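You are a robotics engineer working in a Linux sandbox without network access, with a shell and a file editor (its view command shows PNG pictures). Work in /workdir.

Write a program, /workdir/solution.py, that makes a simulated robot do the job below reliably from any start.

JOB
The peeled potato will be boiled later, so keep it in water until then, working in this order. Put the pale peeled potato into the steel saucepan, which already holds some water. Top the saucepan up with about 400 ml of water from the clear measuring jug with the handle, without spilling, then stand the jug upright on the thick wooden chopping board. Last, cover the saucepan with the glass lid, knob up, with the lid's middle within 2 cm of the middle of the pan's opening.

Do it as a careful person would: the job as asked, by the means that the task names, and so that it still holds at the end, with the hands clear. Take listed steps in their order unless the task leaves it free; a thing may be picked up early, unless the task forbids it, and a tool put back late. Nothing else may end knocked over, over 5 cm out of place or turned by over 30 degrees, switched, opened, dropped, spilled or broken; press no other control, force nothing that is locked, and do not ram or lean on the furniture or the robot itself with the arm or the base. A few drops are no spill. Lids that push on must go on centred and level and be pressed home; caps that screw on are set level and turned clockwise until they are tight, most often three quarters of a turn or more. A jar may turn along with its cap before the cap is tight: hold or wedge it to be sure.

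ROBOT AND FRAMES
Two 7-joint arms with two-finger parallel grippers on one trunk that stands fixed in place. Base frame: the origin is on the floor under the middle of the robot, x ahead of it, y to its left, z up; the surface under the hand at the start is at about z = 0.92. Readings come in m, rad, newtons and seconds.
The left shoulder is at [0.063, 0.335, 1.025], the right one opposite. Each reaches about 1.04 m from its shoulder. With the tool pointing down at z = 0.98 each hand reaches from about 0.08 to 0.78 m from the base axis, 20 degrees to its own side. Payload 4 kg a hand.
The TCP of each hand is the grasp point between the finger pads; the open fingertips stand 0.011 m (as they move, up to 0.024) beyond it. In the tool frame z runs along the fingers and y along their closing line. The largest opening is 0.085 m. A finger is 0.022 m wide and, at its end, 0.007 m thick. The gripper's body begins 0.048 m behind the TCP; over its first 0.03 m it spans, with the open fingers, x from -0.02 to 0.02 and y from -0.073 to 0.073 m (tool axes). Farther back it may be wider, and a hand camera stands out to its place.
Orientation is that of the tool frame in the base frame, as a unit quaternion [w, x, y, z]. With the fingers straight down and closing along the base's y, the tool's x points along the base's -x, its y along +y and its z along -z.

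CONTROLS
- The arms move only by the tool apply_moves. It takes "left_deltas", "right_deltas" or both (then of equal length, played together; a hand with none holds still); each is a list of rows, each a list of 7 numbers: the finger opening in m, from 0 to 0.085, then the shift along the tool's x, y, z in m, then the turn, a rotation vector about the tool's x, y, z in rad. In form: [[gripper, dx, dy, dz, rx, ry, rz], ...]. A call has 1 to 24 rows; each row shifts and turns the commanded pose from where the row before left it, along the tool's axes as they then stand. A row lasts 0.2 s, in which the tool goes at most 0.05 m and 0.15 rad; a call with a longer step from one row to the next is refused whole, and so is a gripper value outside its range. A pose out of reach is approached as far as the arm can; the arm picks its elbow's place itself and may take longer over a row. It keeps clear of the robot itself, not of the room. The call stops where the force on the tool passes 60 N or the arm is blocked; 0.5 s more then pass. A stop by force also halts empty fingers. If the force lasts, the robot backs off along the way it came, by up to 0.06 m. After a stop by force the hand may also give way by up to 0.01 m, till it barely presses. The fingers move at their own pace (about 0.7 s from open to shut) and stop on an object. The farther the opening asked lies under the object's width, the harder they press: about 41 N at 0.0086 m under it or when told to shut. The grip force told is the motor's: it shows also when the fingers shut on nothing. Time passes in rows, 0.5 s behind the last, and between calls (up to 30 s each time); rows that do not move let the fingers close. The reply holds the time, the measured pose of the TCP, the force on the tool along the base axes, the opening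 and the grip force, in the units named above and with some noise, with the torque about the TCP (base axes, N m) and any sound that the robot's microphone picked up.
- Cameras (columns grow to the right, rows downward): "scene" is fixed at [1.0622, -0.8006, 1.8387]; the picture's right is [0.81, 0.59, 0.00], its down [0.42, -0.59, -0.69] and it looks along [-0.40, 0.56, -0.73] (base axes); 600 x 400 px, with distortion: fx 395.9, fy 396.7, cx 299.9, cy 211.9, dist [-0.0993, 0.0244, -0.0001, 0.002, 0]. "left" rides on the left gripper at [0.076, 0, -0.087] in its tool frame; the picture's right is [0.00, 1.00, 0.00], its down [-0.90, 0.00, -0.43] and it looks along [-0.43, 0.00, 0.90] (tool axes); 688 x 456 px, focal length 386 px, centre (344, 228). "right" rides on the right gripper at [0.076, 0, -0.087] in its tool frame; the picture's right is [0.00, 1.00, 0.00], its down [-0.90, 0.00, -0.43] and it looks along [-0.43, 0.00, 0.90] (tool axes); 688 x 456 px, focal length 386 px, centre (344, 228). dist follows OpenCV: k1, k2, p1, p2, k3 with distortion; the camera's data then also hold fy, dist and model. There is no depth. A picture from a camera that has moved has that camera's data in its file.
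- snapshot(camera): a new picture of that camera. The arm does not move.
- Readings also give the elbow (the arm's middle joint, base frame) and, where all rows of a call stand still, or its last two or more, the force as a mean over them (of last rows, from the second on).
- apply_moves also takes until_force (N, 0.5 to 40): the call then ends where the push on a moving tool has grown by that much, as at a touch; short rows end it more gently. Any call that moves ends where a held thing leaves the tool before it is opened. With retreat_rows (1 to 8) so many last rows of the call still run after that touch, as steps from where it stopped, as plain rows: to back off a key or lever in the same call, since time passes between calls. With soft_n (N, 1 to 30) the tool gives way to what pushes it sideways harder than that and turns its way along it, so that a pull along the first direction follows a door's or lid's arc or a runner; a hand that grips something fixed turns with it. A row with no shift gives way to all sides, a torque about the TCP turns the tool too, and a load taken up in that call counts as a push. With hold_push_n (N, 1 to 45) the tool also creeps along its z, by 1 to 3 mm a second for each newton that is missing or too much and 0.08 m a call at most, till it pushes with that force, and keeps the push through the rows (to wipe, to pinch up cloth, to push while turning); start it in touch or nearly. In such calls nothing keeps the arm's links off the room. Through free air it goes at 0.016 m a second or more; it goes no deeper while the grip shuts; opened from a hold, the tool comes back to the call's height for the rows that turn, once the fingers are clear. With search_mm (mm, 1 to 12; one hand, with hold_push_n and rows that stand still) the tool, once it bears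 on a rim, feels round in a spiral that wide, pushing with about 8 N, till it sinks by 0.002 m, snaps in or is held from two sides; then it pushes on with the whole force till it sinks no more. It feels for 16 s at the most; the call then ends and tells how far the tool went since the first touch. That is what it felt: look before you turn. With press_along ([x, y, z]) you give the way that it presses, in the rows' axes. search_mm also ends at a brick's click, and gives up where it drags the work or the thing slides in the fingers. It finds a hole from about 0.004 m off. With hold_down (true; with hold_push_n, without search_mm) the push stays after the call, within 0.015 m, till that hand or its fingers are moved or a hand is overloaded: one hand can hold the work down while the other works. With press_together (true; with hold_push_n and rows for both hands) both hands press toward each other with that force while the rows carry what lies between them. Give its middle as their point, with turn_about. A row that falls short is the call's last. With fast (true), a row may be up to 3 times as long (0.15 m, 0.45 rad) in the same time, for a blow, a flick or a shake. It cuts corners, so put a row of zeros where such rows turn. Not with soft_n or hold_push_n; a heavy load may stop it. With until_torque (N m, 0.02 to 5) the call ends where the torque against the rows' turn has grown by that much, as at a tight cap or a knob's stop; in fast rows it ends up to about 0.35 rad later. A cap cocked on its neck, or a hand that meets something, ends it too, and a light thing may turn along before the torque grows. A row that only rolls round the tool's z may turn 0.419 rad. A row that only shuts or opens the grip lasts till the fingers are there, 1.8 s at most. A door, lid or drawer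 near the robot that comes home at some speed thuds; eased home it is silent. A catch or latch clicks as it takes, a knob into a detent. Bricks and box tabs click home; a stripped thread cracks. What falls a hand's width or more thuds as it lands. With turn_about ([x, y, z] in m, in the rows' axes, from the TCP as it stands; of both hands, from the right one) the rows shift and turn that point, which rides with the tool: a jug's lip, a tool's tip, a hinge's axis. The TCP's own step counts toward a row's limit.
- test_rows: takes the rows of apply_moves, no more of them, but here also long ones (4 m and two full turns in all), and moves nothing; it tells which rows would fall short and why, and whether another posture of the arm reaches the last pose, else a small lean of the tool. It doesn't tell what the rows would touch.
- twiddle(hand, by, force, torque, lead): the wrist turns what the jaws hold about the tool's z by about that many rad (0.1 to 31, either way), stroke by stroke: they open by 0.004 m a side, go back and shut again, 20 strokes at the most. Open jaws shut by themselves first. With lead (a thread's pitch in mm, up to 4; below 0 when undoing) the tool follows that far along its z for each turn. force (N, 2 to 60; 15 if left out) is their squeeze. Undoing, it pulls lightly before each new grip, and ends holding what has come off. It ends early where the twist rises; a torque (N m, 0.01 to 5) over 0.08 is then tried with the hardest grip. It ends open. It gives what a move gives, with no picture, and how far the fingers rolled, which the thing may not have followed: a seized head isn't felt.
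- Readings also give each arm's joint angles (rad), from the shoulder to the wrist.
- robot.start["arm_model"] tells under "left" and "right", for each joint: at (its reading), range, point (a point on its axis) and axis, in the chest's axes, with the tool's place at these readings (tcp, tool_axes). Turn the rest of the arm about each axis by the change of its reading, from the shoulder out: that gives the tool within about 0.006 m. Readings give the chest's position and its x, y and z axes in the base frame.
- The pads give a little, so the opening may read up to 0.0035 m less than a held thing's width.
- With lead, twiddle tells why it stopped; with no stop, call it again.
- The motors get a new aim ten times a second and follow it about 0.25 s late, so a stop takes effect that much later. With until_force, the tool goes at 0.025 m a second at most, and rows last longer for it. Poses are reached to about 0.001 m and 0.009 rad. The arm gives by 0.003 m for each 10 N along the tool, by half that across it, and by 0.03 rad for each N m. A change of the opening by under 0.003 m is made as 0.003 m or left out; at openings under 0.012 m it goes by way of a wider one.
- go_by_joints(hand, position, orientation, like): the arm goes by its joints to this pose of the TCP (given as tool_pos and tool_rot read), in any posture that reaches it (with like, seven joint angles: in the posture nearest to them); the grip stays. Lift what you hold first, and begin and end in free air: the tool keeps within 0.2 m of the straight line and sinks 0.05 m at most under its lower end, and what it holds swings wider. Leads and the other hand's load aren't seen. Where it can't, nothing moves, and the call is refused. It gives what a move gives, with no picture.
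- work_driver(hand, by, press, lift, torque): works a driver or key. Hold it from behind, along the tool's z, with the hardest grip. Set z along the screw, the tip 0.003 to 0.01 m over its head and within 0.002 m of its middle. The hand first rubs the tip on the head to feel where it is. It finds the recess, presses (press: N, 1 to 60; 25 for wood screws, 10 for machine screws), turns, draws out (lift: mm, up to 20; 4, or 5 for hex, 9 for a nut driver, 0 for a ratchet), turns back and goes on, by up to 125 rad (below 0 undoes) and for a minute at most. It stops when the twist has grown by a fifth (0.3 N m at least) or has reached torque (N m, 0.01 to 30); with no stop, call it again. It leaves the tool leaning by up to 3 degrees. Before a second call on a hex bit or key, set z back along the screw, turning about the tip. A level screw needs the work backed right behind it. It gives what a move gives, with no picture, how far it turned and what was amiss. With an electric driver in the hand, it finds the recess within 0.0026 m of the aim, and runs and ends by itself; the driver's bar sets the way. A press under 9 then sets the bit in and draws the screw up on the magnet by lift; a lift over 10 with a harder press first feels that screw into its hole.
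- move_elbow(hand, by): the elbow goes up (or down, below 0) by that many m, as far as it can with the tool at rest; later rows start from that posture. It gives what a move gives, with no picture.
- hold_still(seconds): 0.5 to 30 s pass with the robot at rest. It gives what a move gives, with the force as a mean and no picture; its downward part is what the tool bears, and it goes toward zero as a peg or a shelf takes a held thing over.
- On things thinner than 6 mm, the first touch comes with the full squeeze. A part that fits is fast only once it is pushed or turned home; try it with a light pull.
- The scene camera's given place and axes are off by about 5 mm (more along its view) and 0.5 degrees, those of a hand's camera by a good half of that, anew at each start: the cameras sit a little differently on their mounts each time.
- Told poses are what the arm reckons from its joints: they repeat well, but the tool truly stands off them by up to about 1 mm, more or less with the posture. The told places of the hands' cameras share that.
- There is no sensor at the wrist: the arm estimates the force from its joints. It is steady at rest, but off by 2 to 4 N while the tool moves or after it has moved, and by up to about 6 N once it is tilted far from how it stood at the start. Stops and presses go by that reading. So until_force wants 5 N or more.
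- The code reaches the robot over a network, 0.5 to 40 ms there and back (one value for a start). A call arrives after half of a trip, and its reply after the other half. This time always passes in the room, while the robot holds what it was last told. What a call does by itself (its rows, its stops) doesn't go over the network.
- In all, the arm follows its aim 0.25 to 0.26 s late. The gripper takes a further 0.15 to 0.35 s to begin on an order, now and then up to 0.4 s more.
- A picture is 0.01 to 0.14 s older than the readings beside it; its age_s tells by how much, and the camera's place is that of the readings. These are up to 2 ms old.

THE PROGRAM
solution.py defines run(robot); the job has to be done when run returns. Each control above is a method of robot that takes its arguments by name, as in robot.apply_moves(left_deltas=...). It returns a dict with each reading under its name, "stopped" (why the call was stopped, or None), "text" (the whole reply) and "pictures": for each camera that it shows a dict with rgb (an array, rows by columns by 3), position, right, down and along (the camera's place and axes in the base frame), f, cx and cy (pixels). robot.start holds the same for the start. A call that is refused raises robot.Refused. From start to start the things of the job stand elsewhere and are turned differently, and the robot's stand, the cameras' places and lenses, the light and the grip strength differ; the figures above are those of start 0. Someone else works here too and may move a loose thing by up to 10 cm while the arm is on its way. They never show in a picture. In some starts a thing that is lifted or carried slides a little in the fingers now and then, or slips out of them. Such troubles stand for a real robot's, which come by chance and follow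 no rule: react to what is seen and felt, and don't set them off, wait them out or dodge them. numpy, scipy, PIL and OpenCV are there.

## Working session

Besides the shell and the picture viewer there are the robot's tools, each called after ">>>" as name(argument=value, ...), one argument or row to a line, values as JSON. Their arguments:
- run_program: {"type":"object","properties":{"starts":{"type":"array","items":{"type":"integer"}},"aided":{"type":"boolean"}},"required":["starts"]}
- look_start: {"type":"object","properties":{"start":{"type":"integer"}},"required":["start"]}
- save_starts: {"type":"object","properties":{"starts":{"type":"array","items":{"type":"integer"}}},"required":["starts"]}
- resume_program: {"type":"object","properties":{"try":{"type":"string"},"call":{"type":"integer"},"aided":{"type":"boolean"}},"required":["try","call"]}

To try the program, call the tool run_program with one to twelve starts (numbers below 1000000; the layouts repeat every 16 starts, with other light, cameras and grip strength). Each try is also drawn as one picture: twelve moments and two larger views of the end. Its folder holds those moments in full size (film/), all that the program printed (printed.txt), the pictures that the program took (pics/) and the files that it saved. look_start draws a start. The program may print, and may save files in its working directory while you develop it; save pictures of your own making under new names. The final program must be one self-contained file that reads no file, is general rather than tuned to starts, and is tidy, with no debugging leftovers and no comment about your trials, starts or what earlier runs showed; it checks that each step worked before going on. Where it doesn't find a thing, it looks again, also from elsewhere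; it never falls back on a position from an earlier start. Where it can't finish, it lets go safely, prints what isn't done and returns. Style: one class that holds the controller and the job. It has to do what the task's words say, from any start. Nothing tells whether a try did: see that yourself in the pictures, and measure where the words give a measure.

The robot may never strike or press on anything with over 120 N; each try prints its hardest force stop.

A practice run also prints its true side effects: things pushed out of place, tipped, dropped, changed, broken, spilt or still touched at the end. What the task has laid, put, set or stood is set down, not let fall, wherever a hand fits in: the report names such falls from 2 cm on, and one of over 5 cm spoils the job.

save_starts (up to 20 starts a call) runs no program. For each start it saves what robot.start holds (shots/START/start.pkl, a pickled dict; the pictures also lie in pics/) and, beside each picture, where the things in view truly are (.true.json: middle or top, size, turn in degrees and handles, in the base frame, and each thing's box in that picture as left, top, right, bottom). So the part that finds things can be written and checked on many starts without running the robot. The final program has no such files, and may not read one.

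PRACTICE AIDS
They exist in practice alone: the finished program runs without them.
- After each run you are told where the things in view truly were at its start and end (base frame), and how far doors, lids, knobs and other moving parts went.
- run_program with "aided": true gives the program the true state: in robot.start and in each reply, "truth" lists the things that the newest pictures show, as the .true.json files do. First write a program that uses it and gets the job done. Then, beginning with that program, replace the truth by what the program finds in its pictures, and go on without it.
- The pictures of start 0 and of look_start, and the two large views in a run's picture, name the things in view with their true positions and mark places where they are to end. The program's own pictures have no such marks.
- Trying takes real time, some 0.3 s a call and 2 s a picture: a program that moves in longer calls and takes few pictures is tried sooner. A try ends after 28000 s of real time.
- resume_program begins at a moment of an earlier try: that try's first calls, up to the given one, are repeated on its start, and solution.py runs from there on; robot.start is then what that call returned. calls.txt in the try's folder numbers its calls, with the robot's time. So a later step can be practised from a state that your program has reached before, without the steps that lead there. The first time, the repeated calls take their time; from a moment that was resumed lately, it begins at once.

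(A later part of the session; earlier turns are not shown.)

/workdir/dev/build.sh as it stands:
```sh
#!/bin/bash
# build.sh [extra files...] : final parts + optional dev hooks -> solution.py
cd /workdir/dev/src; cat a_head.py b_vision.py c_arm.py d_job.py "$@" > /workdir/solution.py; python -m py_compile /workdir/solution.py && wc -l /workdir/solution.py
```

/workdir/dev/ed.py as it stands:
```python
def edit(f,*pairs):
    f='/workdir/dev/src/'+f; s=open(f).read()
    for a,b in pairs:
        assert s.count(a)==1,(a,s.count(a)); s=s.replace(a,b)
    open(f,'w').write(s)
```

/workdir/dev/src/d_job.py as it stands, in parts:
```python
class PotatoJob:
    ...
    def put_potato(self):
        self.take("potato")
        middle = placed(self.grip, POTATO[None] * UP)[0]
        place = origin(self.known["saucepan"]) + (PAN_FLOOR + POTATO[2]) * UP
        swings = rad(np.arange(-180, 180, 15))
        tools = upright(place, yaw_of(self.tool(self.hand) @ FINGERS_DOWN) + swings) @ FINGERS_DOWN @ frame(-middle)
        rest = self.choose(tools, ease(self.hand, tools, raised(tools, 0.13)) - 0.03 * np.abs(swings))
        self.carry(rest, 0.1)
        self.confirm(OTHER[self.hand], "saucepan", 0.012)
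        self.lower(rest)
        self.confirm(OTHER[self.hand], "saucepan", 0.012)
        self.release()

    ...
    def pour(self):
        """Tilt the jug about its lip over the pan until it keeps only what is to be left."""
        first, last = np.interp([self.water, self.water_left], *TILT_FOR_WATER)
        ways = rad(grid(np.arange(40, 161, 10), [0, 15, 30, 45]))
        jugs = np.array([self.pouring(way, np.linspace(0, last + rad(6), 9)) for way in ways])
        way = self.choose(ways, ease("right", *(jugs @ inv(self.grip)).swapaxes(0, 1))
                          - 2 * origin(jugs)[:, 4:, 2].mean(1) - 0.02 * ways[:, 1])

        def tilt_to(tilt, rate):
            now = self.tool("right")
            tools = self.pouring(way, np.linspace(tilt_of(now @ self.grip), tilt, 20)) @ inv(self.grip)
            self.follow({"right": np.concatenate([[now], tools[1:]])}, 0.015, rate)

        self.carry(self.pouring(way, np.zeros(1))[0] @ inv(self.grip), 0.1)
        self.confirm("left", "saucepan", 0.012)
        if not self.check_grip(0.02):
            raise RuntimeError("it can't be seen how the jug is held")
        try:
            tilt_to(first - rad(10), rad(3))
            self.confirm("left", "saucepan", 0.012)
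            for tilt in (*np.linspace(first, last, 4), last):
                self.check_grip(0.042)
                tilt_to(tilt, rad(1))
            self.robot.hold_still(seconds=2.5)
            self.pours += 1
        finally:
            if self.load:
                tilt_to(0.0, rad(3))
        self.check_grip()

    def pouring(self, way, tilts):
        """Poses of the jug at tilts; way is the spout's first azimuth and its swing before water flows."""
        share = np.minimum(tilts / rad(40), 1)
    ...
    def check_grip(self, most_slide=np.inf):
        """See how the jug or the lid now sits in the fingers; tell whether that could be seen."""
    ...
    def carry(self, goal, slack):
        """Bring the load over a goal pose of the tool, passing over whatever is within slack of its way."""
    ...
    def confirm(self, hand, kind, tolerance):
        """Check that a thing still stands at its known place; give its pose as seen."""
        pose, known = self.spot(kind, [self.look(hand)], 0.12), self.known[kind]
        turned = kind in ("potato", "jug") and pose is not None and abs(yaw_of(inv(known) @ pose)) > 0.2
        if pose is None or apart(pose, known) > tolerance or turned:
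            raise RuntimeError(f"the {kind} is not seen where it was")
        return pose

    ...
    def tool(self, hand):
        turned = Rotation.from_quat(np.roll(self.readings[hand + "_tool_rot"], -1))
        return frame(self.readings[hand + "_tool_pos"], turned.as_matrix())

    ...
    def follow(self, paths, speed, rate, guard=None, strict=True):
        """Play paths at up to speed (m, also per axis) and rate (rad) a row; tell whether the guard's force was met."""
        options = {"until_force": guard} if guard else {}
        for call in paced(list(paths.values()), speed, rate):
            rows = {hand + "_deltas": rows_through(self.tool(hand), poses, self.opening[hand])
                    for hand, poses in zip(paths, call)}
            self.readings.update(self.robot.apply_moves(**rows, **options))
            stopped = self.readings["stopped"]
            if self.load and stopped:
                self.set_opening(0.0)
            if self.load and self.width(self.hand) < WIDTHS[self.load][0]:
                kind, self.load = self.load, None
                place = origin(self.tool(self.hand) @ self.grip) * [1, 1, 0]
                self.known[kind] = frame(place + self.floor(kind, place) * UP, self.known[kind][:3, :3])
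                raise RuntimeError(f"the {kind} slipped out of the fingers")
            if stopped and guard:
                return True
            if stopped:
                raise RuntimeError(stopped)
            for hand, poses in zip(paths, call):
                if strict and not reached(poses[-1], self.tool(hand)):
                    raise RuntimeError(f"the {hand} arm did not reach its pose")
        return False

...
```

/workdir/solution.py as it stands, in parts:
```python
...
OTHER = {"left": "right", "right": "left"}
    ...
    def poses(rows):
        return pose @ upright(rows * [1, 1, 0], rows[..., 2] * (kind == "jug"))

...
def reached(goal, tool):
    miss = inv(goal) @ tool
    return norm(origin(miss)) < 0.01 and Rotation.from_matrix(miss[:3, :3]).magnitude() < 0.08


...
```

>>> run_program(
  starts=[14,0,4,13],
  aided=true,
)

```text
start 14: the program ran to its end; ended at 386 s after 205 calls; force stops 0; side effects: none; picture: runs/018_start14/film.png
truly, at the start (base frame, m): peeled potato middle [0.74, 0.019, 0.982], turned -71.0 degrees; saucepan middle [0.437, -0.02, 0.969], turned 180.0 degrees; measuring jug middle [0.402, -0.206, 0.992], turned -168.0 degrees; chopping board middle [0.859, -0.128, 0.94], turned -90.0 degrees; saucepan lid middle [0.377, 0.472, 0.949], turned 95.0 degrees
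truly, at the end (base frame, m): saucepan middle [0.437, -0.02, 0.969], turned 180.0 degrees; measuring jug middle [0.705, -0.281, 1.032], turned -121.0 degrees; chopping board middle [0.859, -0.128, 0.94], turned -90.0 degrees; saucepan lid middle [0.52, -0.02, 1.035], turned 34.0 degrees
Trouble (put the potato into the saucepan): injected at potato 1
water 568; Trouble (pour the water and stand the jug on the board): injected at jug 2
water 568; water 138; Trouble (cover the saucepan): injected at lid 1
Done.

start 0: the program ran to its end; ended at 439 s after 214 calls; force stops 0; side effects: none; picture: runs/018_start0/film.png
truly, at the start (base frame, m): peeled potato middle [0.74, 0.019, 0.982], turned -71.0 degrees; saucepan middle [0.437, -0.02, 0.969], turned 180.0 degrees; measuring jug middle [0.429, -0.452, 0.992], turned -21.0 degrees; chopping board middle [0.859, -0.128, 0.94], turned -90.0 degrees; saucepan lid middle [0.405, 0.335, 0.949], turned 148.0 degrees
truly, at the end (base frame, m): saucepan middle [0.437, -0.02, 0.969], turned 180.0 degrees; measuring jug middle [0.707, -0.28, 1.032], turned -142.0 degrees; chopping board middle [0.859, -0.128, 0.94], turned -90.0 degrees; saucepan lid middle [0.52, -0.02, 1.035], turned 111.0 degrees
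Trouble (put the potato into the saucepan): injected at potato 2
water 545; Trouble (pour the water and stand the jug on the board): injected at jug 1
water 545; Trouble (pour the water and stand the jug on the board): injected at jug 5
water 123; water 112; Done.

start 4: the program ran to its end; ended at 372 s after 202 calls; force stops 0; side effects: none; picture: runs/018_start4/film.png
truly, at the start (base frame, m): peeled potato middle [0.69, 0.069, 0.982], turned -71.0 degrees; saucepan middle [0.326, 0.002, 0.969], turned -86.0 degrees; measuring jug middle [0.327, -0.388, 0.992], turned 102.0 degrees; chopping board middle [0.809, -0.078, 0.94], turned -90.0 degrees; saucepan lid middle [0.372, 0.386, 0.949], turned -64.0 degrees
truly, at the end (base frame, m): saucepan middle [0.326, 0.002, 0.969], turned -86.0 degrees; measuring jug middle [0.658, -0.23, 1.032], turned -122.0 degrees; chopping board middle [0.809, -0.078, 0.94], turned -90.0 degrees; saucepan lid middle [0.321, 0.085, 1.035], turned -123.0 degrees
water 531; Trouble (pour the water and stand the jug on the board): injected at jug 3
water 108; water 92; Trouble (cover the saucepan): injected at lid 1
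Trouble (cover the saucepan): injected at lid 2
Done.

start 13: the program ran to its end; ended at 382 s after 200 calls; force stops 0; side effects: none; picture: runs/018_start13/film.png
truly, at the start (base frame, m): peeled potato middle [0.69, 0.019, 0.982], turned -71.0 degrees; saucepan middle [0.401, -0.137, 0.969], turned -96.0 degrees; measuring jug middle [0.322, -0.442, 0.992], turned 95.0 degrees; chopping board middle [0.809, -0.128, 0.94], turned -90.0 degrees; saucepan lid middle [0.369, 0.454, 0.949], turned -165.0 degrees
truly, at the end (base frame, m): saucepan middle [0.401, -0.137, 0.969], turned -96.0 degrees; measuring jug middle [0.649, -0.269, 1.032], turned 178.0 degrees; chopping board middle [0.809, -0.128, 0.94], turned -90.0 degrees; saucepan lid middle [0.41, -0.053, 1.035], turned 126.0 degrees
water 582; Trouble (pour the water and stand the jug on the board): injected mid pour
water 490; Trouble (pour the water and stand the jug on the board): injected at jug 4
water 477; water 150; Done.
```

```bash
cd /workdir/dev; python - <<'EOF'
from ed import edit
edit('d_job.py',
('''        self.confirm(OTHER[self.hand], "saucepan", 0.012)
        self.check_grip()
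        self.carry(lid @ inv(self.grip), 0.02)
''','''        self.check_grip()
        self.carry(lid @ inv(self.grip), 0.02)
        self.confirm(OTHER[self.hand], "saucepan", 0.012)
'''),
('''            for hand, poses in zip(paths, call):
                if strict and not reached(poses[-1], self.tool(hand)):
                    raise RuntimeError(f"the {hand} arm did not reach its pose")
''','''            if not all(reached(poses[-1], self.tool(hand)) for hand, poses in zip(paths, call)):
                if strict:
                    raise RuntimeError("the arm did not reach its pose")
                break
'''))
EOF
./build.sh; cd /workdir; awk 'length>120{print FILENAME": "FNR": "length}' solution.py; python -m pyflakes solution.py 2>&1 | head; grep -n "^class PotatoJob" solution.py; sed -n '/^class PotatoJob/,/# What is where/p' solution.py
```

```text
1003 /workdir/solution.py
solution.py: 818: 121
python3.13: No module named pyflakes
524:class PotatoJob:
class PotatoJob:
    """Controller and job. A step that goes wrong raises RuntimeError and is begun again."""

    def __init__(self, robot):
        self.robot = robot
        self.faults = (RuntimeError, robot.Refused)
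        self.readings = dict(robot.start)
        self.opening = dict.fromkeys(SIDE, OPEN)
        self.mount = {}
        for hand in SIDE:
            pic = {**robot.start["pictures"][hand], "pose": self.tool(hand) @ CAMERA}
            self.mount[hand] = frame(mount_error(pic, self.tool(hand))) @ CAMERA
        self.known = {}             # pose of each thing where it was last seen or set down
        self.home = {}              # pose from which each thing was taken
        self.hand = None            # the hand that takes things in this step
        self.load = None            # what it holds
        self.grasp = None           # the load's pose in the tool's axes as it was taken
        self.grip = None            # the same as last seen
        self.water = None           # what the jug holds
        self.water_left = None      # what it is to hold after pouring
        self.pours = 0              # how often it has been tilted all the way to that
        self.troubles = 0           # how often the present step has gone wrong
        self.random = np.random.default_rng(0)

    # The job

    def run(self):
        steps = [("find the things", lambda: len(self.known.keys() - {"bowl"}) == 5, self.find_all),
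                 ("put the potato into the saucepan", self.potato_is_in, self.put_potato),
                 ("pour the water and stand the jug on the board", self.jug_is_done, self.use_jug),
                 ("cover the saucepan", self.lid_is_on, self.put_lid)]
        for index, (name, is_done, act) in enumerate(steps):
            if not self.achieve(name, is_done, act):
                print("Not done:", "; ".join(step[0] for step in steps[index:]))
                break
        else:
            print("Done.")
        self.recover()

    def achieve(self, name, is_done, act):
        """Act until a look shows that the step is done."""
        self.troubles = 0
        for attempts_left in range(ATTEMPTS, -1, -1):
            try:
                if is_done():
                    return True
                if attempts_left:
                    act()
            except self.faults as fault:
                print(f"Trouble ({name}): {fault}")
                self.recover()
                self.troubles += 1
        return False

    def find_all(self):
        self.survey("board", "bowl", "saucepan", "jug", "lid", "potato")

    def potato_is_in(self):
        self.locate("saucepan")
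        self.locate("potato")
        return apart(self.known["potato"], self.known["saucepan"]) < 0.06

    def put_potato(self):
        self.take("potato")
        middle = placed(self.grip, POTATO[None] * UP)[0]
        place = origin(self.known["saucepan"]) + (PAN_FLOOR + POTATO[2]) * UP
        swings = rad(np.arange(-180, 180, 15))
        tools = upright(place, yaw_of(self.tool(self.hand) @ FINGERS_DOWN) + swings) @ FINGERS_DOWN @ frame(-middle)
        rest = self.choose(tools, ease(self.hand, tools, raised(tools, 0.13)) - 0.03 * np.abs(swings))
        self.carry(rest, 0.1)
        self.confirm(OTHER[self.hand], "saucepan", 0.012)
        self.lower(rest)
        self.confirm(OTHER[self.hand], "saucepan", 0.012)
        self.release()

    def jug_is_done(self):
        self.water = water_in(self.locate("jug"), self.known["jug"])
        if self.water_left is None:
            if self.water < 0.9 * AMOUNT:
                raise RuntimeError("too little water is seen in the jug")
            self.water_left = max(self.water - AMOUNT, 0)
        return self.poured() and self.board_margin(origin(self.known["jug"])) > 0.05

    def poured(self):
        return self.water < self.water_left + 0.12 * AMOUNT or self.pours > 1

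    def use_jug(self):
        self.survey("board", "bowl")
        if not self.poured():
            self.locate("saucepan")
            self.locate("jug")
        self.take("jug")
        if not self.poured():
            self.pour()
        self.stand_jug()

    def pour(self):
        """Tilt the jug about its lip over the pan until it keeps only what is to be left."""
        first, last = np.interp([self.water, self.water_left], *TILT_FOR_WATER)
        ways = rad(grid(np.arange(40, 161, 10), [0, 15, 30, 45]))
        jugs = np.array([self.pouring(way, np.linspace(0, last + rad(6), 9)) for way in ways])
        way = self.choose(ways, ease("right", *(jugs @ inv(self.grip)).swapaxes(0, 1))
                          - 2 * origin(jugs)[:, 4:, 2].mean(1) - 0.02 * ways[:, 1])

        def tilt_to(tilt, rate):
            now = self.tool("right")
            tools = self.pouring(way, np.linspace(tilt_of(now @ self.grip), tilt, 20)) @ inv(self.grip)
            self.follow({"right": np.concatenate([[now], tools[1:]])}, 0.015, rate)

        self.carry(self.pouring(way, np.zeros(1))[0] @ inv(self.grip), 0.1)
        self.confirm("left", "saucepan", 0.012)
        if not self.check_grip(0.02):
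            raise RuntimeError("it can't be seen how the jug is held")
        try:
            tilt_to(first - rad(10), rad(3))
            self.confirm("left", "saucepan", 0.012)
            for tilt in (*np.linspace(first, last, 4), last):
                self.check_grip(0.042)
                tilt_to(tilt, rad(1))
            self.robot.hold_still(seconds=2.5)
            self.pours += 1
        finally:
            if self.load:
                tilt_to(0.0, rad(3))
        self.check_grip()

    def pouring(self, way, tilts):
        """Poses of the jug at tilts; way is the spout's first azimuth and its swing before water flows."""
        share = np.minimum(tilts / rad(40), 1)
        spouts = way[0] + way[1] * share
        lips = origin(self.known["saucepan"]) + 0.13 * UP - (0.07 - 0.028 * share)[:, None] * heading(spouts)
        jugs = upright(lips, spouts + np.pi) @ frame(axes=turn(np.outer(tilts, [0, -1, 0]))) @ frame(-JUG_LIP)
        return raised(jugs, np.maximum(self.shortfall(placed(jugs, HULL["jug"]), 0.008, "jug") + 0.02, 0))

    def stand_jug(self):
        spots = grid(np.linspace(-0.14, 0.14, 15), np.linspace(-0.14, 0.14, 15), rad(np.arange(0, 360, 20)))
        jugs = self.known["board"] @ upright(spots * [1, 1, 0] + BOARD * UP, spots[:, 2])
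        tools = jugs @ inv(self.grip)
        crowding = (np.maximum(self.shortfall(placed(jugs, HULL["jug"]), 0.03, "jug", "board"), 0)
                    + np.maximum(0.24 - apart(jugs, self.known["saucepan"]), 0))
        travel = apart(tools, self.tool("right"))
        jug = self.choose(jugs, ease("right", tools, raised(tools, 0.04)) - 5 * crowding - 0.1 * travel)
        self.station({"left": self.stand_by("left", "board")})
        self.confirm("left", "board", 0.025)
        self.carry(jug @ inv(self.grip), 0.02)
        self.confirm("left", "board", 0.025)
        self.check_grip()
        self.carry(jug @ inv(self.grip), 0.02)
        self.lower(jug @ inv(self.grip))
        self.release()

    def lid_is_on(self):
        pic = self.locate("lid")
        lid = self.known["lid"]
        if apart(lid, self.known["saucepan"]) > 0.012:
            return False
        # A rim that shows beside the lid's own belongs to a pan that has been moved.
        rims = round_things(pic, "saucepan", self.places("saucepan", 0.12))
        return all(apart(rim, lid) < 0.012 for score, rim in rims if score > 0.5)

    def put_lid(self):
        self.locate("saucepan")
        self.locate("lid")
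        self.take("lid")
        pan = self.known["saucepan"]
        swing = bearing(self.hand, pan) - bearing(self.hand, self.known["lid"])
        lid = upright(origin(pan) + PAN_SEAT * UP, yaw_of(self.known["lid"]) + swing)
        self.carry(lid @ inv(self.grip), 0.1)
        self.check_grip()
        self.carry(lid @ inv(self.grip), 0.02)
        self.confirm(OTHER[self.hand], "saucepan", 0.012)
        self.lower(lid @ inv(self.grip))
        self.release()

    def recover(self):
        """Put back what is held, or else set it down where it is, and take the hands clear."""
        def put_back():
            self.carry(self.home[self.load] @ inv(self.grip), 0.03)
            self.lower(self.home[self.load] @ inv(self.grip))
            self.release()

        def let_go():
            self.move(raised(self.tool(self.hand), -0.2), 0.004, guard=7)
            self.release()

        for action in (put_back, put_back, let_go):
            with suppress(*self.faults):
                if self.load:
                    action()
        with suppress(*self.faults):
            if self.hand and not self.load:
                self.withdraw()
                self.station({hand: self.vantage(hand, *VANTAGES[1]) for hand in SIDE})

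    # Handling things

    def take(self, kind):
        """Grasp a located thing, watching it on the way down, and lift it."""
        hand = self.hand = self.hand_for(kind)
        options, costs = grasps(hand, kind, self.known[kind])
        tools = self.known[kind] @ options
        crowding = np.maximum(self.shortfall(placed(tools, HAND_HULL), 0.008, kind) + 0.004, 0)
        reach = ease(hand, tools, backed(tools, HOVERS[kind][0]), raised(tools, 0.11))
        grasp = self.choose(options, reach - costs - 20 * crowding)
        for height in HOVERS[kind]:
            self.move(backed(self.known[kind] @ grasp, height))
            pose = self.confirm(hand, kind, LEEWAY[kind][0])
            if kind != "potato":    # it has no sharp outline, and is best placed from farther off
                self.known[kind] = pose
        self.set_opening(OPENINGS[kind][0])
        if self.move(self.known[kind] @ grasp, 0.005, guard=9):
            raise RuntimeError(f"the hand met something on its way to the {kind}")
        if kind != "jug":
            self.confirm(hand, kind, LEEWAY[kind][1])
        else:
            score, grip = jug_in_hand(self.look(hand), self.tool(hand), inv(grasp))
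            if score < SEEN_IN_HAND or norm(origin(grip @ grasp)) > LEEWAY[kind][1]:
                raise RuntimeError("the jug's wall is not between the fingers")
        self.set_opening(0.0)
        if not WIDTHS[kind][0] < self.width(hand) < WIDTHS[kind][1]:
            self.set_opening(OPENINGS[kind][0])
            raise RuntimeError(f"the fingers did not close on the {kind}")
        self.load, self.grasp, self.grip = kind, inv(grasp), inv(grasp)
        if kind not in self.home or apart(self.known[kind], self.known["saucepan"]) > 0.15:
            self.home[kind] = self.known[kind]
        self.carry(self.tool(hand), 0.02)
        self.check_grip()

    def check_grip(self, most_slide=np.inf):
        """See how the jug or the lid now sits in the fingers; tell whether that could be seen."""
        finder = {"jug": jug_in_hand, "lid": lid_in_hand}.get(self.load)
        if not finder:
            return False
        score, grip = finder(self.look(self.hand), self.tool(self.hand), self.grasp)
        if score > SEEN_IN_HAND:
            self.grip = grip
        if (origin(self.grip) - origin(self.grasp))[2] > most_slide:
            raise RuntimeError(f"the {self.load} has slid too far in the fingers")
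        return score > SEEN_IN_HAND

    def carry(self, goal, slack):
        """Bring the load over a goal pose of the tool, passing over whatever is within slack of its way."""
        path = self.route(self.hand, goal)
        lifts = self.shortfall(placed(path @ self.grip, HULL[self.load]), slack, self.load) + 0.025
        heights = origin(path)[:, 2] + np.maximum(lifts, 0)
        heights = np.minimum(np.maximum.accumulate(heights), np.maximum.accumulate(heights[::-1])[::-1])
        lifted = raised(path, heights - origin(path)[:, 2])
        self.follow({self.hand: np.concatenate([path[:1], lifted])}, (0.025, 0.025, 0.004), 0.1)

    def lower(self, rest):
        """Lower the load until it bears on what is under it, as it should at a pose of the tool."""
        touched = self.move(raised(rest, -0.02), 0.003, guard=7)
        if not touched or (origin(self.tool(self.hand)) - origin(rest))[2] > 0.035:
            raise RuntimeError(f"the {self.load} did not come to rest where it should")

    def release(self):
        pose = self.tool(self.hand) @ self.grip
        place = origin(pose) * [1, 1, 0]
        kind, self.load = self.load, None
        self.known[kind] = upright(place + self.floor(kind, place) * UP, yaw_of(pose))
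        self.set_opening(OPENINGS[kind][1])
        self.withdraw()

    def withdraw(self):
        """Draw the empty hand back until it is above all things, then open it."""
        tool = self.tool(self.hand)
        distance = min(TABLE + 0.23 - origin(tool)[2], 0.2)
        if distance > 0.005:
            self.follow({self.hand: np.array([tool, backed(tool, distance)])}, 0.02, 0.1, strict=False)
        self.set_opening(OPEN)

    def choose(self, options, merits):
        """The best option or, in a step that keeps going wrong, one of the nearly best."""
        return options[self.random.choice(np.flatnonzero(merits >= merits.max() - 0.03 * max(self.troubles - 1, 0)))]

    # What is where
```

View /workdir/runs/018_start13/film.png

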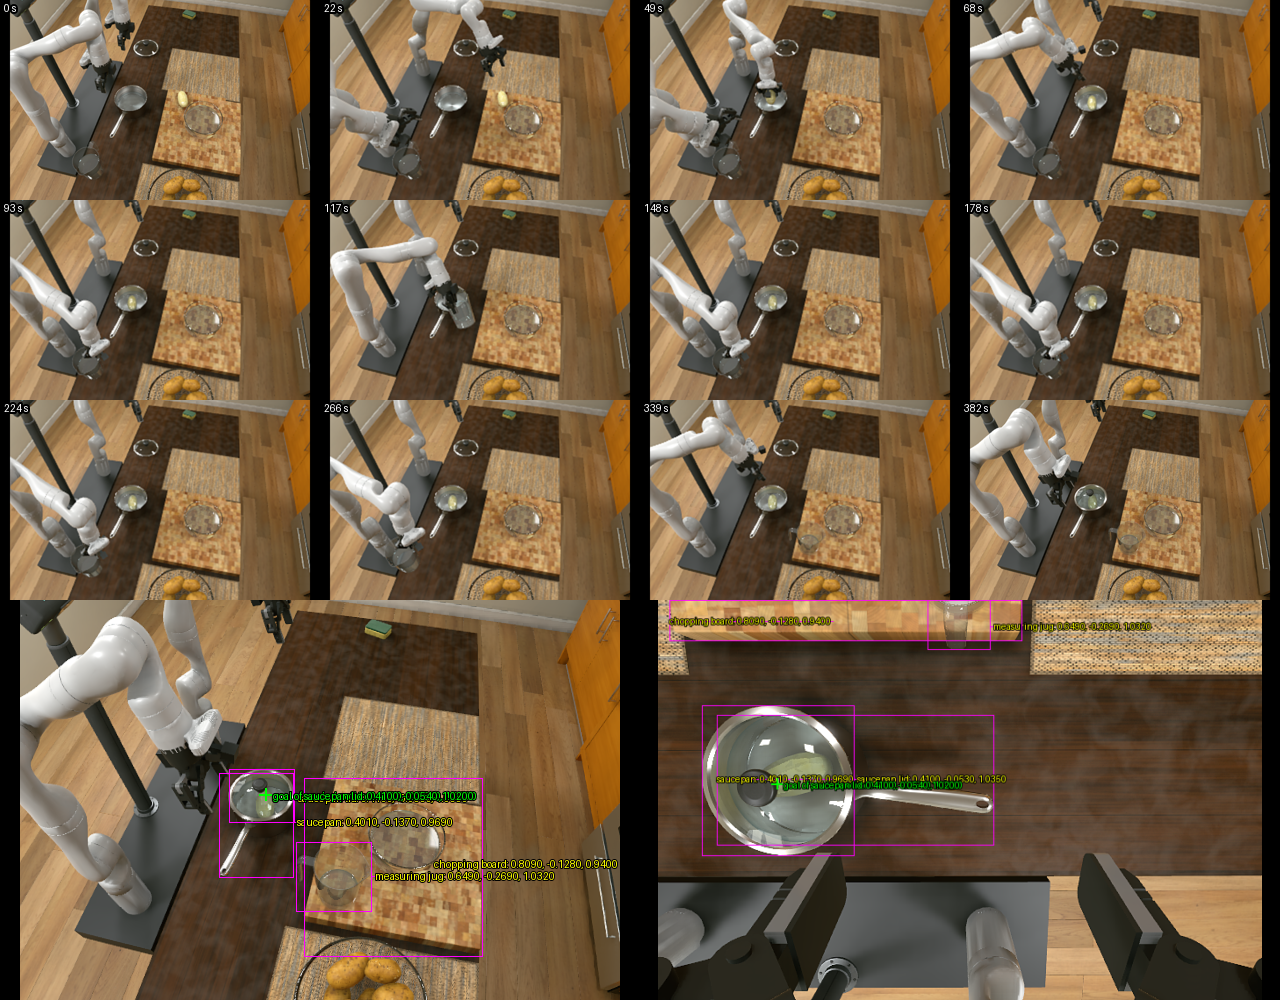

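```bash
cd /workdir; awk 'length>120{print FILENAME": "FNR": "$0}' solution.py dev/src/[a-d]_*.py; cat dev/build.sh; cat solution.py | sed -n 1,420p
```

```text
solution.py: 818:         low, high = (origin(self.known[kind]) + way * reach for way in (-1, 1)) if reach else ([0.15, -0.8], [1.05, 0.8])
dev/src/d_job.py: 295:         low, high = (origin(self.known[kind]) + way * reach for way in (-1, 1)) if reach else ([0.15, -0.8], [1.05, 0.8])
#!/bin/bash
# build.sh [extra files...] : final parts + optional dev hooks -> solution.py
cd /workdir/dev/src; cat a_head.py b_vision.py c_arm.py d_job.py "$@" > /workdir/solution.py; python -m py_compile /workdir/solution.py && wc -l /workdir/solution.py
"""Keep a peeled potato in water: potato into the saucepan, 400 ml from the jug, jug onto
the board, lid onto the pan.

Poses are 4 x 4 matrices in the base frame. A thing's pose has its origin under its middle,
z up and x along its handle. Things are found by fitting their outlines to the pictures of
the hand cameras. Lengths are in m, angles in rad and volumes in ml.
"""
from contextlib import suppress

import cv2
import numpy as np
from numpy import radians as rad
from numpy.linalg import inv, norm
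from scipy.spatial.transform import Rotation, Slerp

TABLE = 0.92
AMOUNT = 400.0
ATTEMPTS = 6
UP = np.array([0.0, 0.0, 1.0])
SIDE = {"left": 1, "right": -1}
OTHER = {"left": "right", "right": "left"}
OPEN = 0.085

BOARD = np.array([0.2145, 0.22, 0.04])       # half length, half width, thickness
POTATO = np.array([0.054, 0.027, 0.0235])    # half axes
PAN_FLOOR, PAN_SEAT = 0.005, 0.086           # heights at which the potato and the lid rest
JUG_LIP = np.array([-0.069, 0.0, 0.145])
WATER_AT_LEVEL = ([0.0095, 0.042, 0.0712, 0.098, 0.124, 0.145], [0, 250, 500, 750, 1000, 1210])
TILT_FOR_WATER = ([0, 50, 102, 145, 197, 290, 388, 500, 610, 1000], rad([88, 78, 72, 69, 65, 60, 55, 50, 45, 20]))

# Least score with which a thing counts as seen.
SEEN = {"board": 0.66, "bowl": 0.42, "saucepan": 0.45, "jug": 0.38, "lid": 0.42, "potato": 0.55}
SEEN_IN_HAND = 0.24

# For each grasp: heights of the looks on the way down, how far off the thing may show in them and from
# the grasp itself, the fingers' opening before and after, and their width when they hold.
HOVERS = {"potato": (0.12, 0.055), "jug": (0.12, 0.075), "lid": (0.11, 0.035)}
LEEWAY = {"potato": (0.018, 0.03), "jug": (0.012, 0.025), "lid": (0.012, 0.008)}
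OPENINGS = {"potato": (OPEN, 0.07), "jug": (0.035, 0.035), "lid": (OPEN, 0.07)}
WIDTHS = {"potato": (0.03, 0.066), "jug": (0.0015, 0.012), "lid": (0.02, 0.05)}

# The room that things take, as rounded boxes: middle x, half length, half width, radius, height.
BULK = {"board": [(0, BOARD[0], BOARD[1], 0, BOARD[2])],
        "bowl": [(0, 0, 0, 0.098, 0.126)],
        "saucepan": [(0, 0, 0, 0.089, 0.097), (0.17, 0.075, 0, 0.012, 0.105)],
        "jug": [(0.015, 0.02, 0, 0.068, 0.145)],
        "lid": [(0, 0, 0, 0.09, 0.058)],
        "potato": [(0, 0.027, 0, 0.027, 0.055)]}

# Camera places from which the table is searched: x, y to either side, lean outward in degrees.
VANTAGES = [(0.55, 0.18, 13), (0.46, 0.27, -10), (0.55, 0.36, 22), (0.44, 0.50, -10), (0.38, 0.17, -8)]


# Geometry

def unit(v):
    return v / norm(v, axis=-1, keepdims=True)


def wrap(angle):
    return (angle + np.pi) % (2 * np.pi) - np.pi


def heading(angle):
    """Level unit vectors at azimuths."""
    return np.stack([np.cos(angle), np.sin(angle), np.zeros_like(angle, float)], -1)


def azimuth(v):
    return np.arctan2(v[..., 1], v[..., 0])


def turn(rotvec):
    return Rotation.from_rotvec(rotvec).as_matrix()


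def frame(place=(0, 0, 0), axes=np.eye(3)):
    """Poses from places and axes."""
    pose = np.zeros(np.broadcast_shapes(np.shape(place)[:-1], axes.shape[:-2]) + (4, 4))
    pose[..., :3, :3], pose[..., :3, 3], pose[..., 3, 3] = axes, place, 1
    return pose


def upright(place, yaw):
    return frame(place, turn(np.multiply.outer(yaw, UP)))


def raised(pose, height):
    return frame(np.multiply.outer(height, UP)) @ pose


def origin(pose):
    return pose[..., :3, 3]


def yaw_of(pose):
    """The turn about the vertical that is left of a pose once its lean is taken out."""
    return np.arctan2(pose[1, 0] - pose[0, 1], pose[0, 0] + pose[1, 1])


def lean_of(pose):
    return Rotation.from_matrix(pose[:3, :3] @ turn(-yaw_of(pose) * UP)).as_rotvec()


def tilt_of(pose):
    return np.arccos(np.clip(pose[2, 2], -1, 1))


def apart(pose, other):
    """Level distance between two poses."""
    return norm(origin(pose)[..., :2] - origin(other)[..., :2], axis=-1)


def placed(poses, points):
    """Points that are given in a pose's axes, for one pose or many."""
    return points @ poses[..., :3, :3].swapaxes(-1, -2) + origin(poses)[..., None, :]


def grid(*values):
    return np.stack(np.meshgrid(*values, indexing="ij"), -1).reshape(-1, len(values))


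def fit(score, guess, spread, blurs, samples=200):
    """Cross-entropy search for the parameters that maximise score(parameter rows, blur)."""
    random = np.random.default_rng(0)
    mean, spread = np.array(guess, float), np.array(spread, float)
    root = np.diag(spread)
    for blur in blurs:
        rows = mean + random.standard_normal((samples, len(mean))) @ root.T
        rows[0] = mean
        best = rows[np.argsort(-score(rows, blur))[:samples // 16]]
        steps = best - mean
        mean = best.mean(0)
        cover = np.cov(best.T) + 0.3 * steps.T @ steps / len(best)
        root = np.linalg.cholesky(cover + np.diag((0.02 * spread) ** 2))
    return mean


# Outlines: arrays of points and of their tangents

def ring(radius, height, count=60):
    angles = np.arange(count) * 2 * np.pi / count
    return np.array([radius * heading(angles) + height * UP, heading(angles + np.pi / 2)])


def line(start, end, count):
    points = np.linspace(start, end, 2 * count + 1)[1::2]
    return np.array([points, np.tile(unit(np.subtract(end, start)), (count, 1))])


def join(*outlines):
    return np.concatenate(outlines, 1)


def jug_outline():
    """The rim with its spout, the top of the handle and the foot."""
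    angles = rad(np.arange(-180, 180, 4))
    spout = np.cos(np.clip(angles / rad(33), -1, 1) * np.pi / 2) ** 2
    radii = 0.0595 + 0.0111 * spout * (1 - 0.35 * np.clip(np.abs(angles) / rad(15), 0, 1) ** 2)
    rim = radii[:, None] * heading(angles + np.pi) + 0.1445 * UP
    handle = [line([0.064, y, 0.135], [0.095, y, 0.135], 8) for y in (-0.01, 0.01)]
    return join([rim, unit(np.roll(rim, -1, 0) - np.roll(rim, 1, 0))], *handle, ring(0.049, 0.006, 30))


def jug_scale():
    """Points on the red lines and figures that are printed on the jug's wall."""
    strokes = [(-76.5, -69, 0.124)]
    for long, short in (0.124, 0.1113), (0.098, 0.0848), (0.0712, 0.0568), (0.042, 0.0258):
        strokes += [(-110.3, -94, long), (-110.3, -101, short)]
        strokes += [(-91, -78, long + step) for step in (-0.002, 0, 0.002)]
    return np.vstack([(0.051 + 0.072 * z) * heading(rad(np.arange(first, last, 1.5))) + z * UP
                      for first, last, z in strokes])


def board_outline(count):
    corners = BOARD * [[-1, -1, 1], [-1, 1, 1], [1, 1, 1], [1, -1, 1]]
    return join(*(line(start, end, count) for start, end in zip(corners, np.roll(corners, -1, 0))))


RIM = {"saucepan": ring(0.08925, 0.0915),
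       "lid": join(ring(0.08925, 0.0115, 30), ring(0.07825, 0.012, 30), ring(0.019, 0.058, 30)),
       "jug": ring(0.0595, 0.1445),
       "bowl": ring(0.095, 0.125)}
OUTLINE = {**RIM, "jug": jug_outline()}
JUG_SCALE = jug_scale()

# Points of the open hand and of the things it carries that have to stay clear of the room.
HAND_HULL = np.vstack([grid([0], [-0.05, 0.05], [0.011]), grid([-0.02, 0.02], [-0.073, 0, 0.073], [-0.048]),
                       grid([0.1], [-0.03, 0.03], [-0.07])])
HULL = {"potato": grid([-0.05, 0.05], [-0.025, 0.025], [0]),
        "lid": ring(0.09, 0, 24)[0],
        "jug": np.vstack([ring(0.05 + 0.07 * z, z, 16)[0] for z in np.linspace(0, 0.14, 15)]
                         + [JUG_LIP, [0.085, 0, 0.03], [0.103, 0, 0.08], [0.103, 0, 0.13]])}


# Pictures

CAMERA = frame([0.076, 0, -0.087], turn([0, -rad(25.5), 0]) @ turn(rad(90) * UP))    # in the tool's axes


def project(pic, points):
    """Pixel columns and rows of points; those behind the camera land far outside."""
    x, y, depth = np.moveaxis((points - origin(pic["pose"])) @ pic["pose"][:3, :3], -1, 0)
    scale = pic["f"] / np.maximum(depth, 1e-3)
    return pic["cx"] - 0.5 + scale * x, pic["cy"] - 0.5 + scale * y


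def backproject(pic, pixels, height):
    """Where the rays of pixels meet a level plane."""
    slopes = (pixels + 0.5 - [pic["cx"], pic["cy"]]) / pic["f"]
    rays = np.column_stack([slopes, np.ones(len(slopes))]) @ pic["pose"][:3, :3].T
    eye = origin(pic["pose"])
    return eye + rays * (height - eye[2]) / np.minimum(rays[:, 2:], -1e-3)


def sample(pic, image, points):
    """Values of an image of the picture's size where points show in it; zero outside."""
    shape, size = points.shape[:-1], points.size // 3
    maps = [np.resize(np.float32(np.clip(a, -9, 9999)), (size // 1024 + 1, 1024)) for a in project(pic, points)]
    values = cv2.remap(image, *maps, cv2.INTER_LINEAR).reshape((-1,) + image.shape[2:])
    return values[:size].reshape(shape + image.shape[2:])


def smooth(image, blur):
    return cv2.GaussianBlur(image.astype(np.float32), (0, 0), blur)


def finger_mask(pic, opening):
    """1 where a hand camera sees past its own fingers, else 0."""
    mask = np.ones(pic["rgb"].shape[:2], np.uint8)
    gap = max(1450 * opening - 8, 0)
    tip = np.interp(opening, [0.0, 0.05, OPEN], [258, 262, 284])
    finger = np.array([[0, tip], [60, tip], [115, tip + 55], [170, tip + 85], [310, 460], [15, 460], [0, tip + 60]])
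    for side in (-1, 1):
        cv2.fillPoly(mask, [np.int32((finger + [gap, 0]) * [side, 1] + [pic["cx"], 0])], 0)
    return mask.astype(np.float32)


def mount_error(pic, tool):
    """How far a hand camera sits off its nominal place, from where it sees the open finger pads."""
    inner, outer, rear, tip = 0.04385, 0.0491, -0.0267, 0.0073
    sides = [([inner, rear], [inner, tip], [1, 0]), ([outer, rear], [outer, tip - 0.008], [-1, 0]),
             ([inner, rear], [outer, rear], [0, 1]), ([inner, tip], [outer, tip], [0, -1])]
    mirror = np.array([[1, -1, 1], [1, 1, 1]])[:, None, None]
    points = mirror * [line([0.011, *start], [0.011, *end], 10)[0] for start, end, _ in sides]
    inward = mirror * [[[0, *way]] for _, _, way in sides]

    def score(shifts, blur):
        image = np.log(smooth(pic["rgb"].mean(2), 0.7 + blur) + 10)
        within, beside = (sample(pic, image, placed(tool, points + step * inward - shifts[:, None, None, None]))
                          for step in (0.00025 * (1 + blur), -0.00025 * (1 + blur)))
        contrast = (within - beside).mean(-1)
        return (contrast[..., :2] + 0.5 * np.minimum(np.abs(contrast[..., 2:]), 0.2)).sum((1, 2))

    starts = grid(*[np.linspace(-0.012, 0.012, 21)] * 3)
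    fits = np.array([fit(score, start, [0.0008] * 3, (2, 1, 1, 0, 0, 0))
                     for start in starts[np.argsort(-score(starts, 3))[:4]]])
    return fits[np.argmax(score(fits, 0))]


def edge_field(pic, blur):
    """Per pixel: the edge's direction as a double-angle vector up to 1 long, and the visibility."""
    fields = pic.setdefault("edges", {})
    if not fields:
        image = smooth(pic["rgb"], 0.8)
        gx, gy = cv2.Sobel(image, -1, 1, 0), cv2.Sobel(image, -1, 0, 1)
        tensor = smooth(np.stack([gx * gx - gy * gy, 2 * gx * gy, gx * gx + gy * gy], -1).sum(2), 1.0)
        energy = tensor[..., 2]
        scale = cv2.dilate(energy, np.ones((5, 5))) + 2.0 * np.percentile(energy, 25) + 100.0
        fields[0] = np.dstack([tensor[..., :2] / scale[..., None], np.ones_like(scale)]) * pic["clear"][..., None]
    if blur not in fields:
        fields[blur] = smooth(fields[0], blur)
    return fields[blur]


def match(pics, outline, poses, blur=0):
    """How well the pictures have edges along an outline at each pose, up to 1."""
    points, ahead = placed(poses, outline[0]), placed(poses, outline[0] + 1e-4 * outline[1])
    support = seen = 0
    for pic in pics:
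        du, dv = np.subtract(project(pic, ahead), project(pic, points))
        cos, sin, clear = np.moveaxis(sample(pic, edge_field(pic, blur), points), -1, 0)
        support += ((cos * (dv * dv - du * du) - sin * 2 * du * dv) / (du * du + dv * dv + 1e-12)).sum(-1)
        seen += clear.sum(-1)
    return support / np.maximum(seen, 0.6 * outline.shape[1])


def refine(pic, kind, pose):
    """(score, pose) of a round thing that stands within a few mm of a pose."""
    def poses(rows):
        return pose @ upright(rows * [1, 1, 0], rows[..., 2] * (kind == "jug"))

    best = poses(fit(lambda rows, blur: match([pic], OUTLINE[kind], poses(rows), blur),
                     np.zeros(3), [0.002, 0.002, 0.05], (3, 1.5, 1.5, 0, 0, 0)))
    return match([pic], OUTLINE[kind], best), best


def round_things(pic, kind, places, count=4):
    """(score, pose) of the best fits of a round thing among the places where it could stand."""
    places = places[sample(pic, np.ones_like(pic["clear"]), places + RIM[kind][0].mean(0)) > 0]
    scores = match([pic], RIM[kind], frame(places), 1.5) if len(places) else []
    found = []
    while len(found) < count and len(places):
        place = places[np.argmax(scores)]
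        poses = upright(place, rad(np.arange(0, 360 if kind == "jug" else 1, 3)))
        found.append(refine(pic, kind, poses[np.argmax(match([pic], OUTLINE[kind], poses, 1.5))]))
        others = norm(places - place, axis=1) > 0.025
        places, scores = places[others], scores[others]
    return found


def potatoes(pic, floor):
    """(score, pose) of the pale yellow ovals that could be the potato lying at a height."""
    red, green, blue = np.moveaxis(smooth(pic["rgb"], 1.5), 2, 0)
    hue = (green - blue) / np.maximum(red - blue + 8, 1) * np.clip((red - blue - 10) / 15, 0, 1)
    hue[blue > 225] = 1
    found = []
    for level in np.arange(0.56, 0.86, 0.02):
        mask = cv2.morphologyEx(np.uint8((hue > level) * pic["clear"]), cv2.MORPH_OPEN, np.ones((7, 7)))
        for contour in cv2.findContours(mask, cv2.RETR_EXTERNAL, cv2.CHAIN_APPROX_SIMPLE)[0]:
            area, hull = cv2.contourArea(contour), cv2.convexHull(contour)
            if area < 400:
                continue
            m = cv2.moments(np.float32(backproject(pic, hull[:, 0], floor + POTATO[2])[:, :2]))
            place = np.array([m["m10"] / m["m00"], m["m01"] / m["m00"], floor])
            ray = place + POTATO[2] * UP - origin(pic["pose"])
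            stretch = POTATO[2] * ray[:2] / ray[2]
            spread = 4 * np.array([[m["mu20"], m["mu11"]], [m["mu11"], m["mu02"]]]) / m["m00"]
            squares, axes = np.linalg.eigh(spread - np.outer(stretch, stretch))
            misfit = np.abs(np.sqrt(np.maximum(squares[::-1], 0)) / POTATO[:2] - 1).sum()
            found.append((1 - misfit - 2 * (1 - area / cv2.contourArea(hull)), upright(place, azimuth(axes[:, 1]))))
    return found


def boards(pics, places):
    """(score, pose) of the best fits of the board: a warm-coloured square with a sharp outline."""
    coarse, fine = board_outline(8), board_outline(25)
    images = []
    for pic in pics:
        excess = smooth(pic["rgb"][..., 0], 4) - smooth(pic["rgb"][..., 2], 4)
        warm = np.clip(excess / max(np.percentile(excess, 80), 1), 0, 1)
        images.append(np.dstack([warm * pic["clear"], pic["clear"]]))

    def warmth(poses, size):
        points = placed(poses, coarse[0] * [size, size, 1])
        total = sum(sample(pic, image, points).sum(1) for pic, image in zip(pics, images))
        return total[:, 0] / np.maximum(total[:, 1], 0.4 * coarse.shape[1])

    def poses_of(rows):
        return upright(rows * [1, 1, 0] + TABLE * UP, rows[..., 2])

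    def score(rows, blur):
        poses = poses_of(rows)
        contrast = (warmth(poses, 0.5) + warmth(poses, 0.9)) / 2 - warmth(poses, 1.12)
        return contrast + match(pics, fine if blur < 4 else coarse, poses, blur)

    starts = np.vstack([places * [1, 1, 0] + yaw * UP for yaw in rad(np.arange(-45, 45, 7.5))])
    fits = np.array([fit(score, start, [0.012, 0.012, 0.06], (4, 4, 3, 3, 1.5, 1.5, 0, 0))
                     for start in starts[np.argsort(-score(starts, 6))[:20:4]]])
    return list(zip(score(fits, 0), poses_of(fits)))


def with_handle(pic, pan):
    """The saucepan's pose, turned to where a bright bar leaves its rim."""
    poses = upright(origin(pan), rad(np.arange(0, 360, 2)))
    image = np.dstack([np.log(smooth(pic["rgb"][..., 2], 1.5) + 20), pic["clear"]])
    values = np.array([sample(pic, image, placed(poses, np.linspace([0.10, y, 0.084], [0.17, y, 0.093], 12)))
                       for y in (0, -0.017, 0.017)])
    contrast = np.clip(values[0, ..., 0] - values[1:, ..., 0].max(0), -0.3, 0.6) * values[..., 1].min(0)
    return poses[np.argmax(contrast.mean(1))]


def red_marks(pic, count=80):
    """Columns and rows of some of the pixels of thin red strokes ahead of the fingers."""
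    image = np.log(smooth(pic["rgb"], 0.8) + 25)
    red, green, blue = np.moveaxis(image - cv2.blur(image, (11, 11)), 2, 0)
    redness = red - green - np.abs(green - blue)
    redness[:, :330] = redness[:, 540:] = 0
    rows, columns = np.nonzero(redness > 0.055)
    picks = np.linspace(0, len(rows) - 1, count).astype(int)
    return np.float32([columns[picks], rows[picks]]) if len(rows) > count else np.zeros((2, 1), np.float32)


def jug_in_hand(pic, tool, grip):
    """(score, pose in the tool's axes) of the pinched jug, from its red scale.

    From the way it was gripped it may have slid, spun about its own axis and rolled on the pads.
    """
    marks = red_marks(pic)

    def grips(rows):
        slide, spin, roll, shift = rows.T
        slip = frame(np.outer(slide, UP) + np.outer(shift, [1, 0, 0]), turn(np.outer(roll, [0, 1, 0])))
        return slip @ grip @ upright([0, 0, 0], spin)

    def score(rows, blur):
        columns, lines = np.float32(project(pic, placed(tool @ grips(rows), JUG_SCALE)))
        gaps = (columns[..., None] - marks[0]) ** 2 + (lines[..., None] - marks[1]) ** 2
        explained, shown = ((1 / (1 + gaps.min(axis) / (3.5 + blur) ** 2)).mean(1) for axis in (1, 2))
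        return explained * shown - 2000 * rows[:, 3] ** 2 - rows[:, 2] ** 2

    starts = grid(np.arange(-0.002, 0.056, 0.004), rad(np.arange(-20, 21, 4)), rad(np.arange(-12, 25, 4)), 0.0)
    fits = np.array([fit(score, start, [0.002, 0.03, 0.03, 0.0005], (3, 2, 1, 0, 0, 0), 100)
                     for start in starts[np.argsort(-score(starts, 4))[:24:3]]])
    return max(zip(score(fits, 0), grips(fits)), key=lambda item: item[0])


def lid_in_hand(pic, tool, grip):
    """(score, pose in the tool's axes) of the lid, whose knob may have slid and rolled on the pads."""
    def grips(rows):
        return frame(rows[..., :3], turn(rows[..., 3:] @ np.eye(2, 3))) @ grip

    best = grips(fit(lambda rows, blur: match([pic], OUTLINE["lid"], tool @ grips(rows), blur), np.zeros(5),
                     [0.004, 0.001, 0.004, 0.04, 0.06], (8, 6, 4, 3, 3, 1.5, 1.5, 0, 0, 0), 600))
    return match([pic], OUTLINE["lid"], tool @ best), best


def water_in(pic, jug):
    """What a standing jug holds, from its highest clear water line."""
    levels = np.arange(0.012, 0.135, 0.0005)
```

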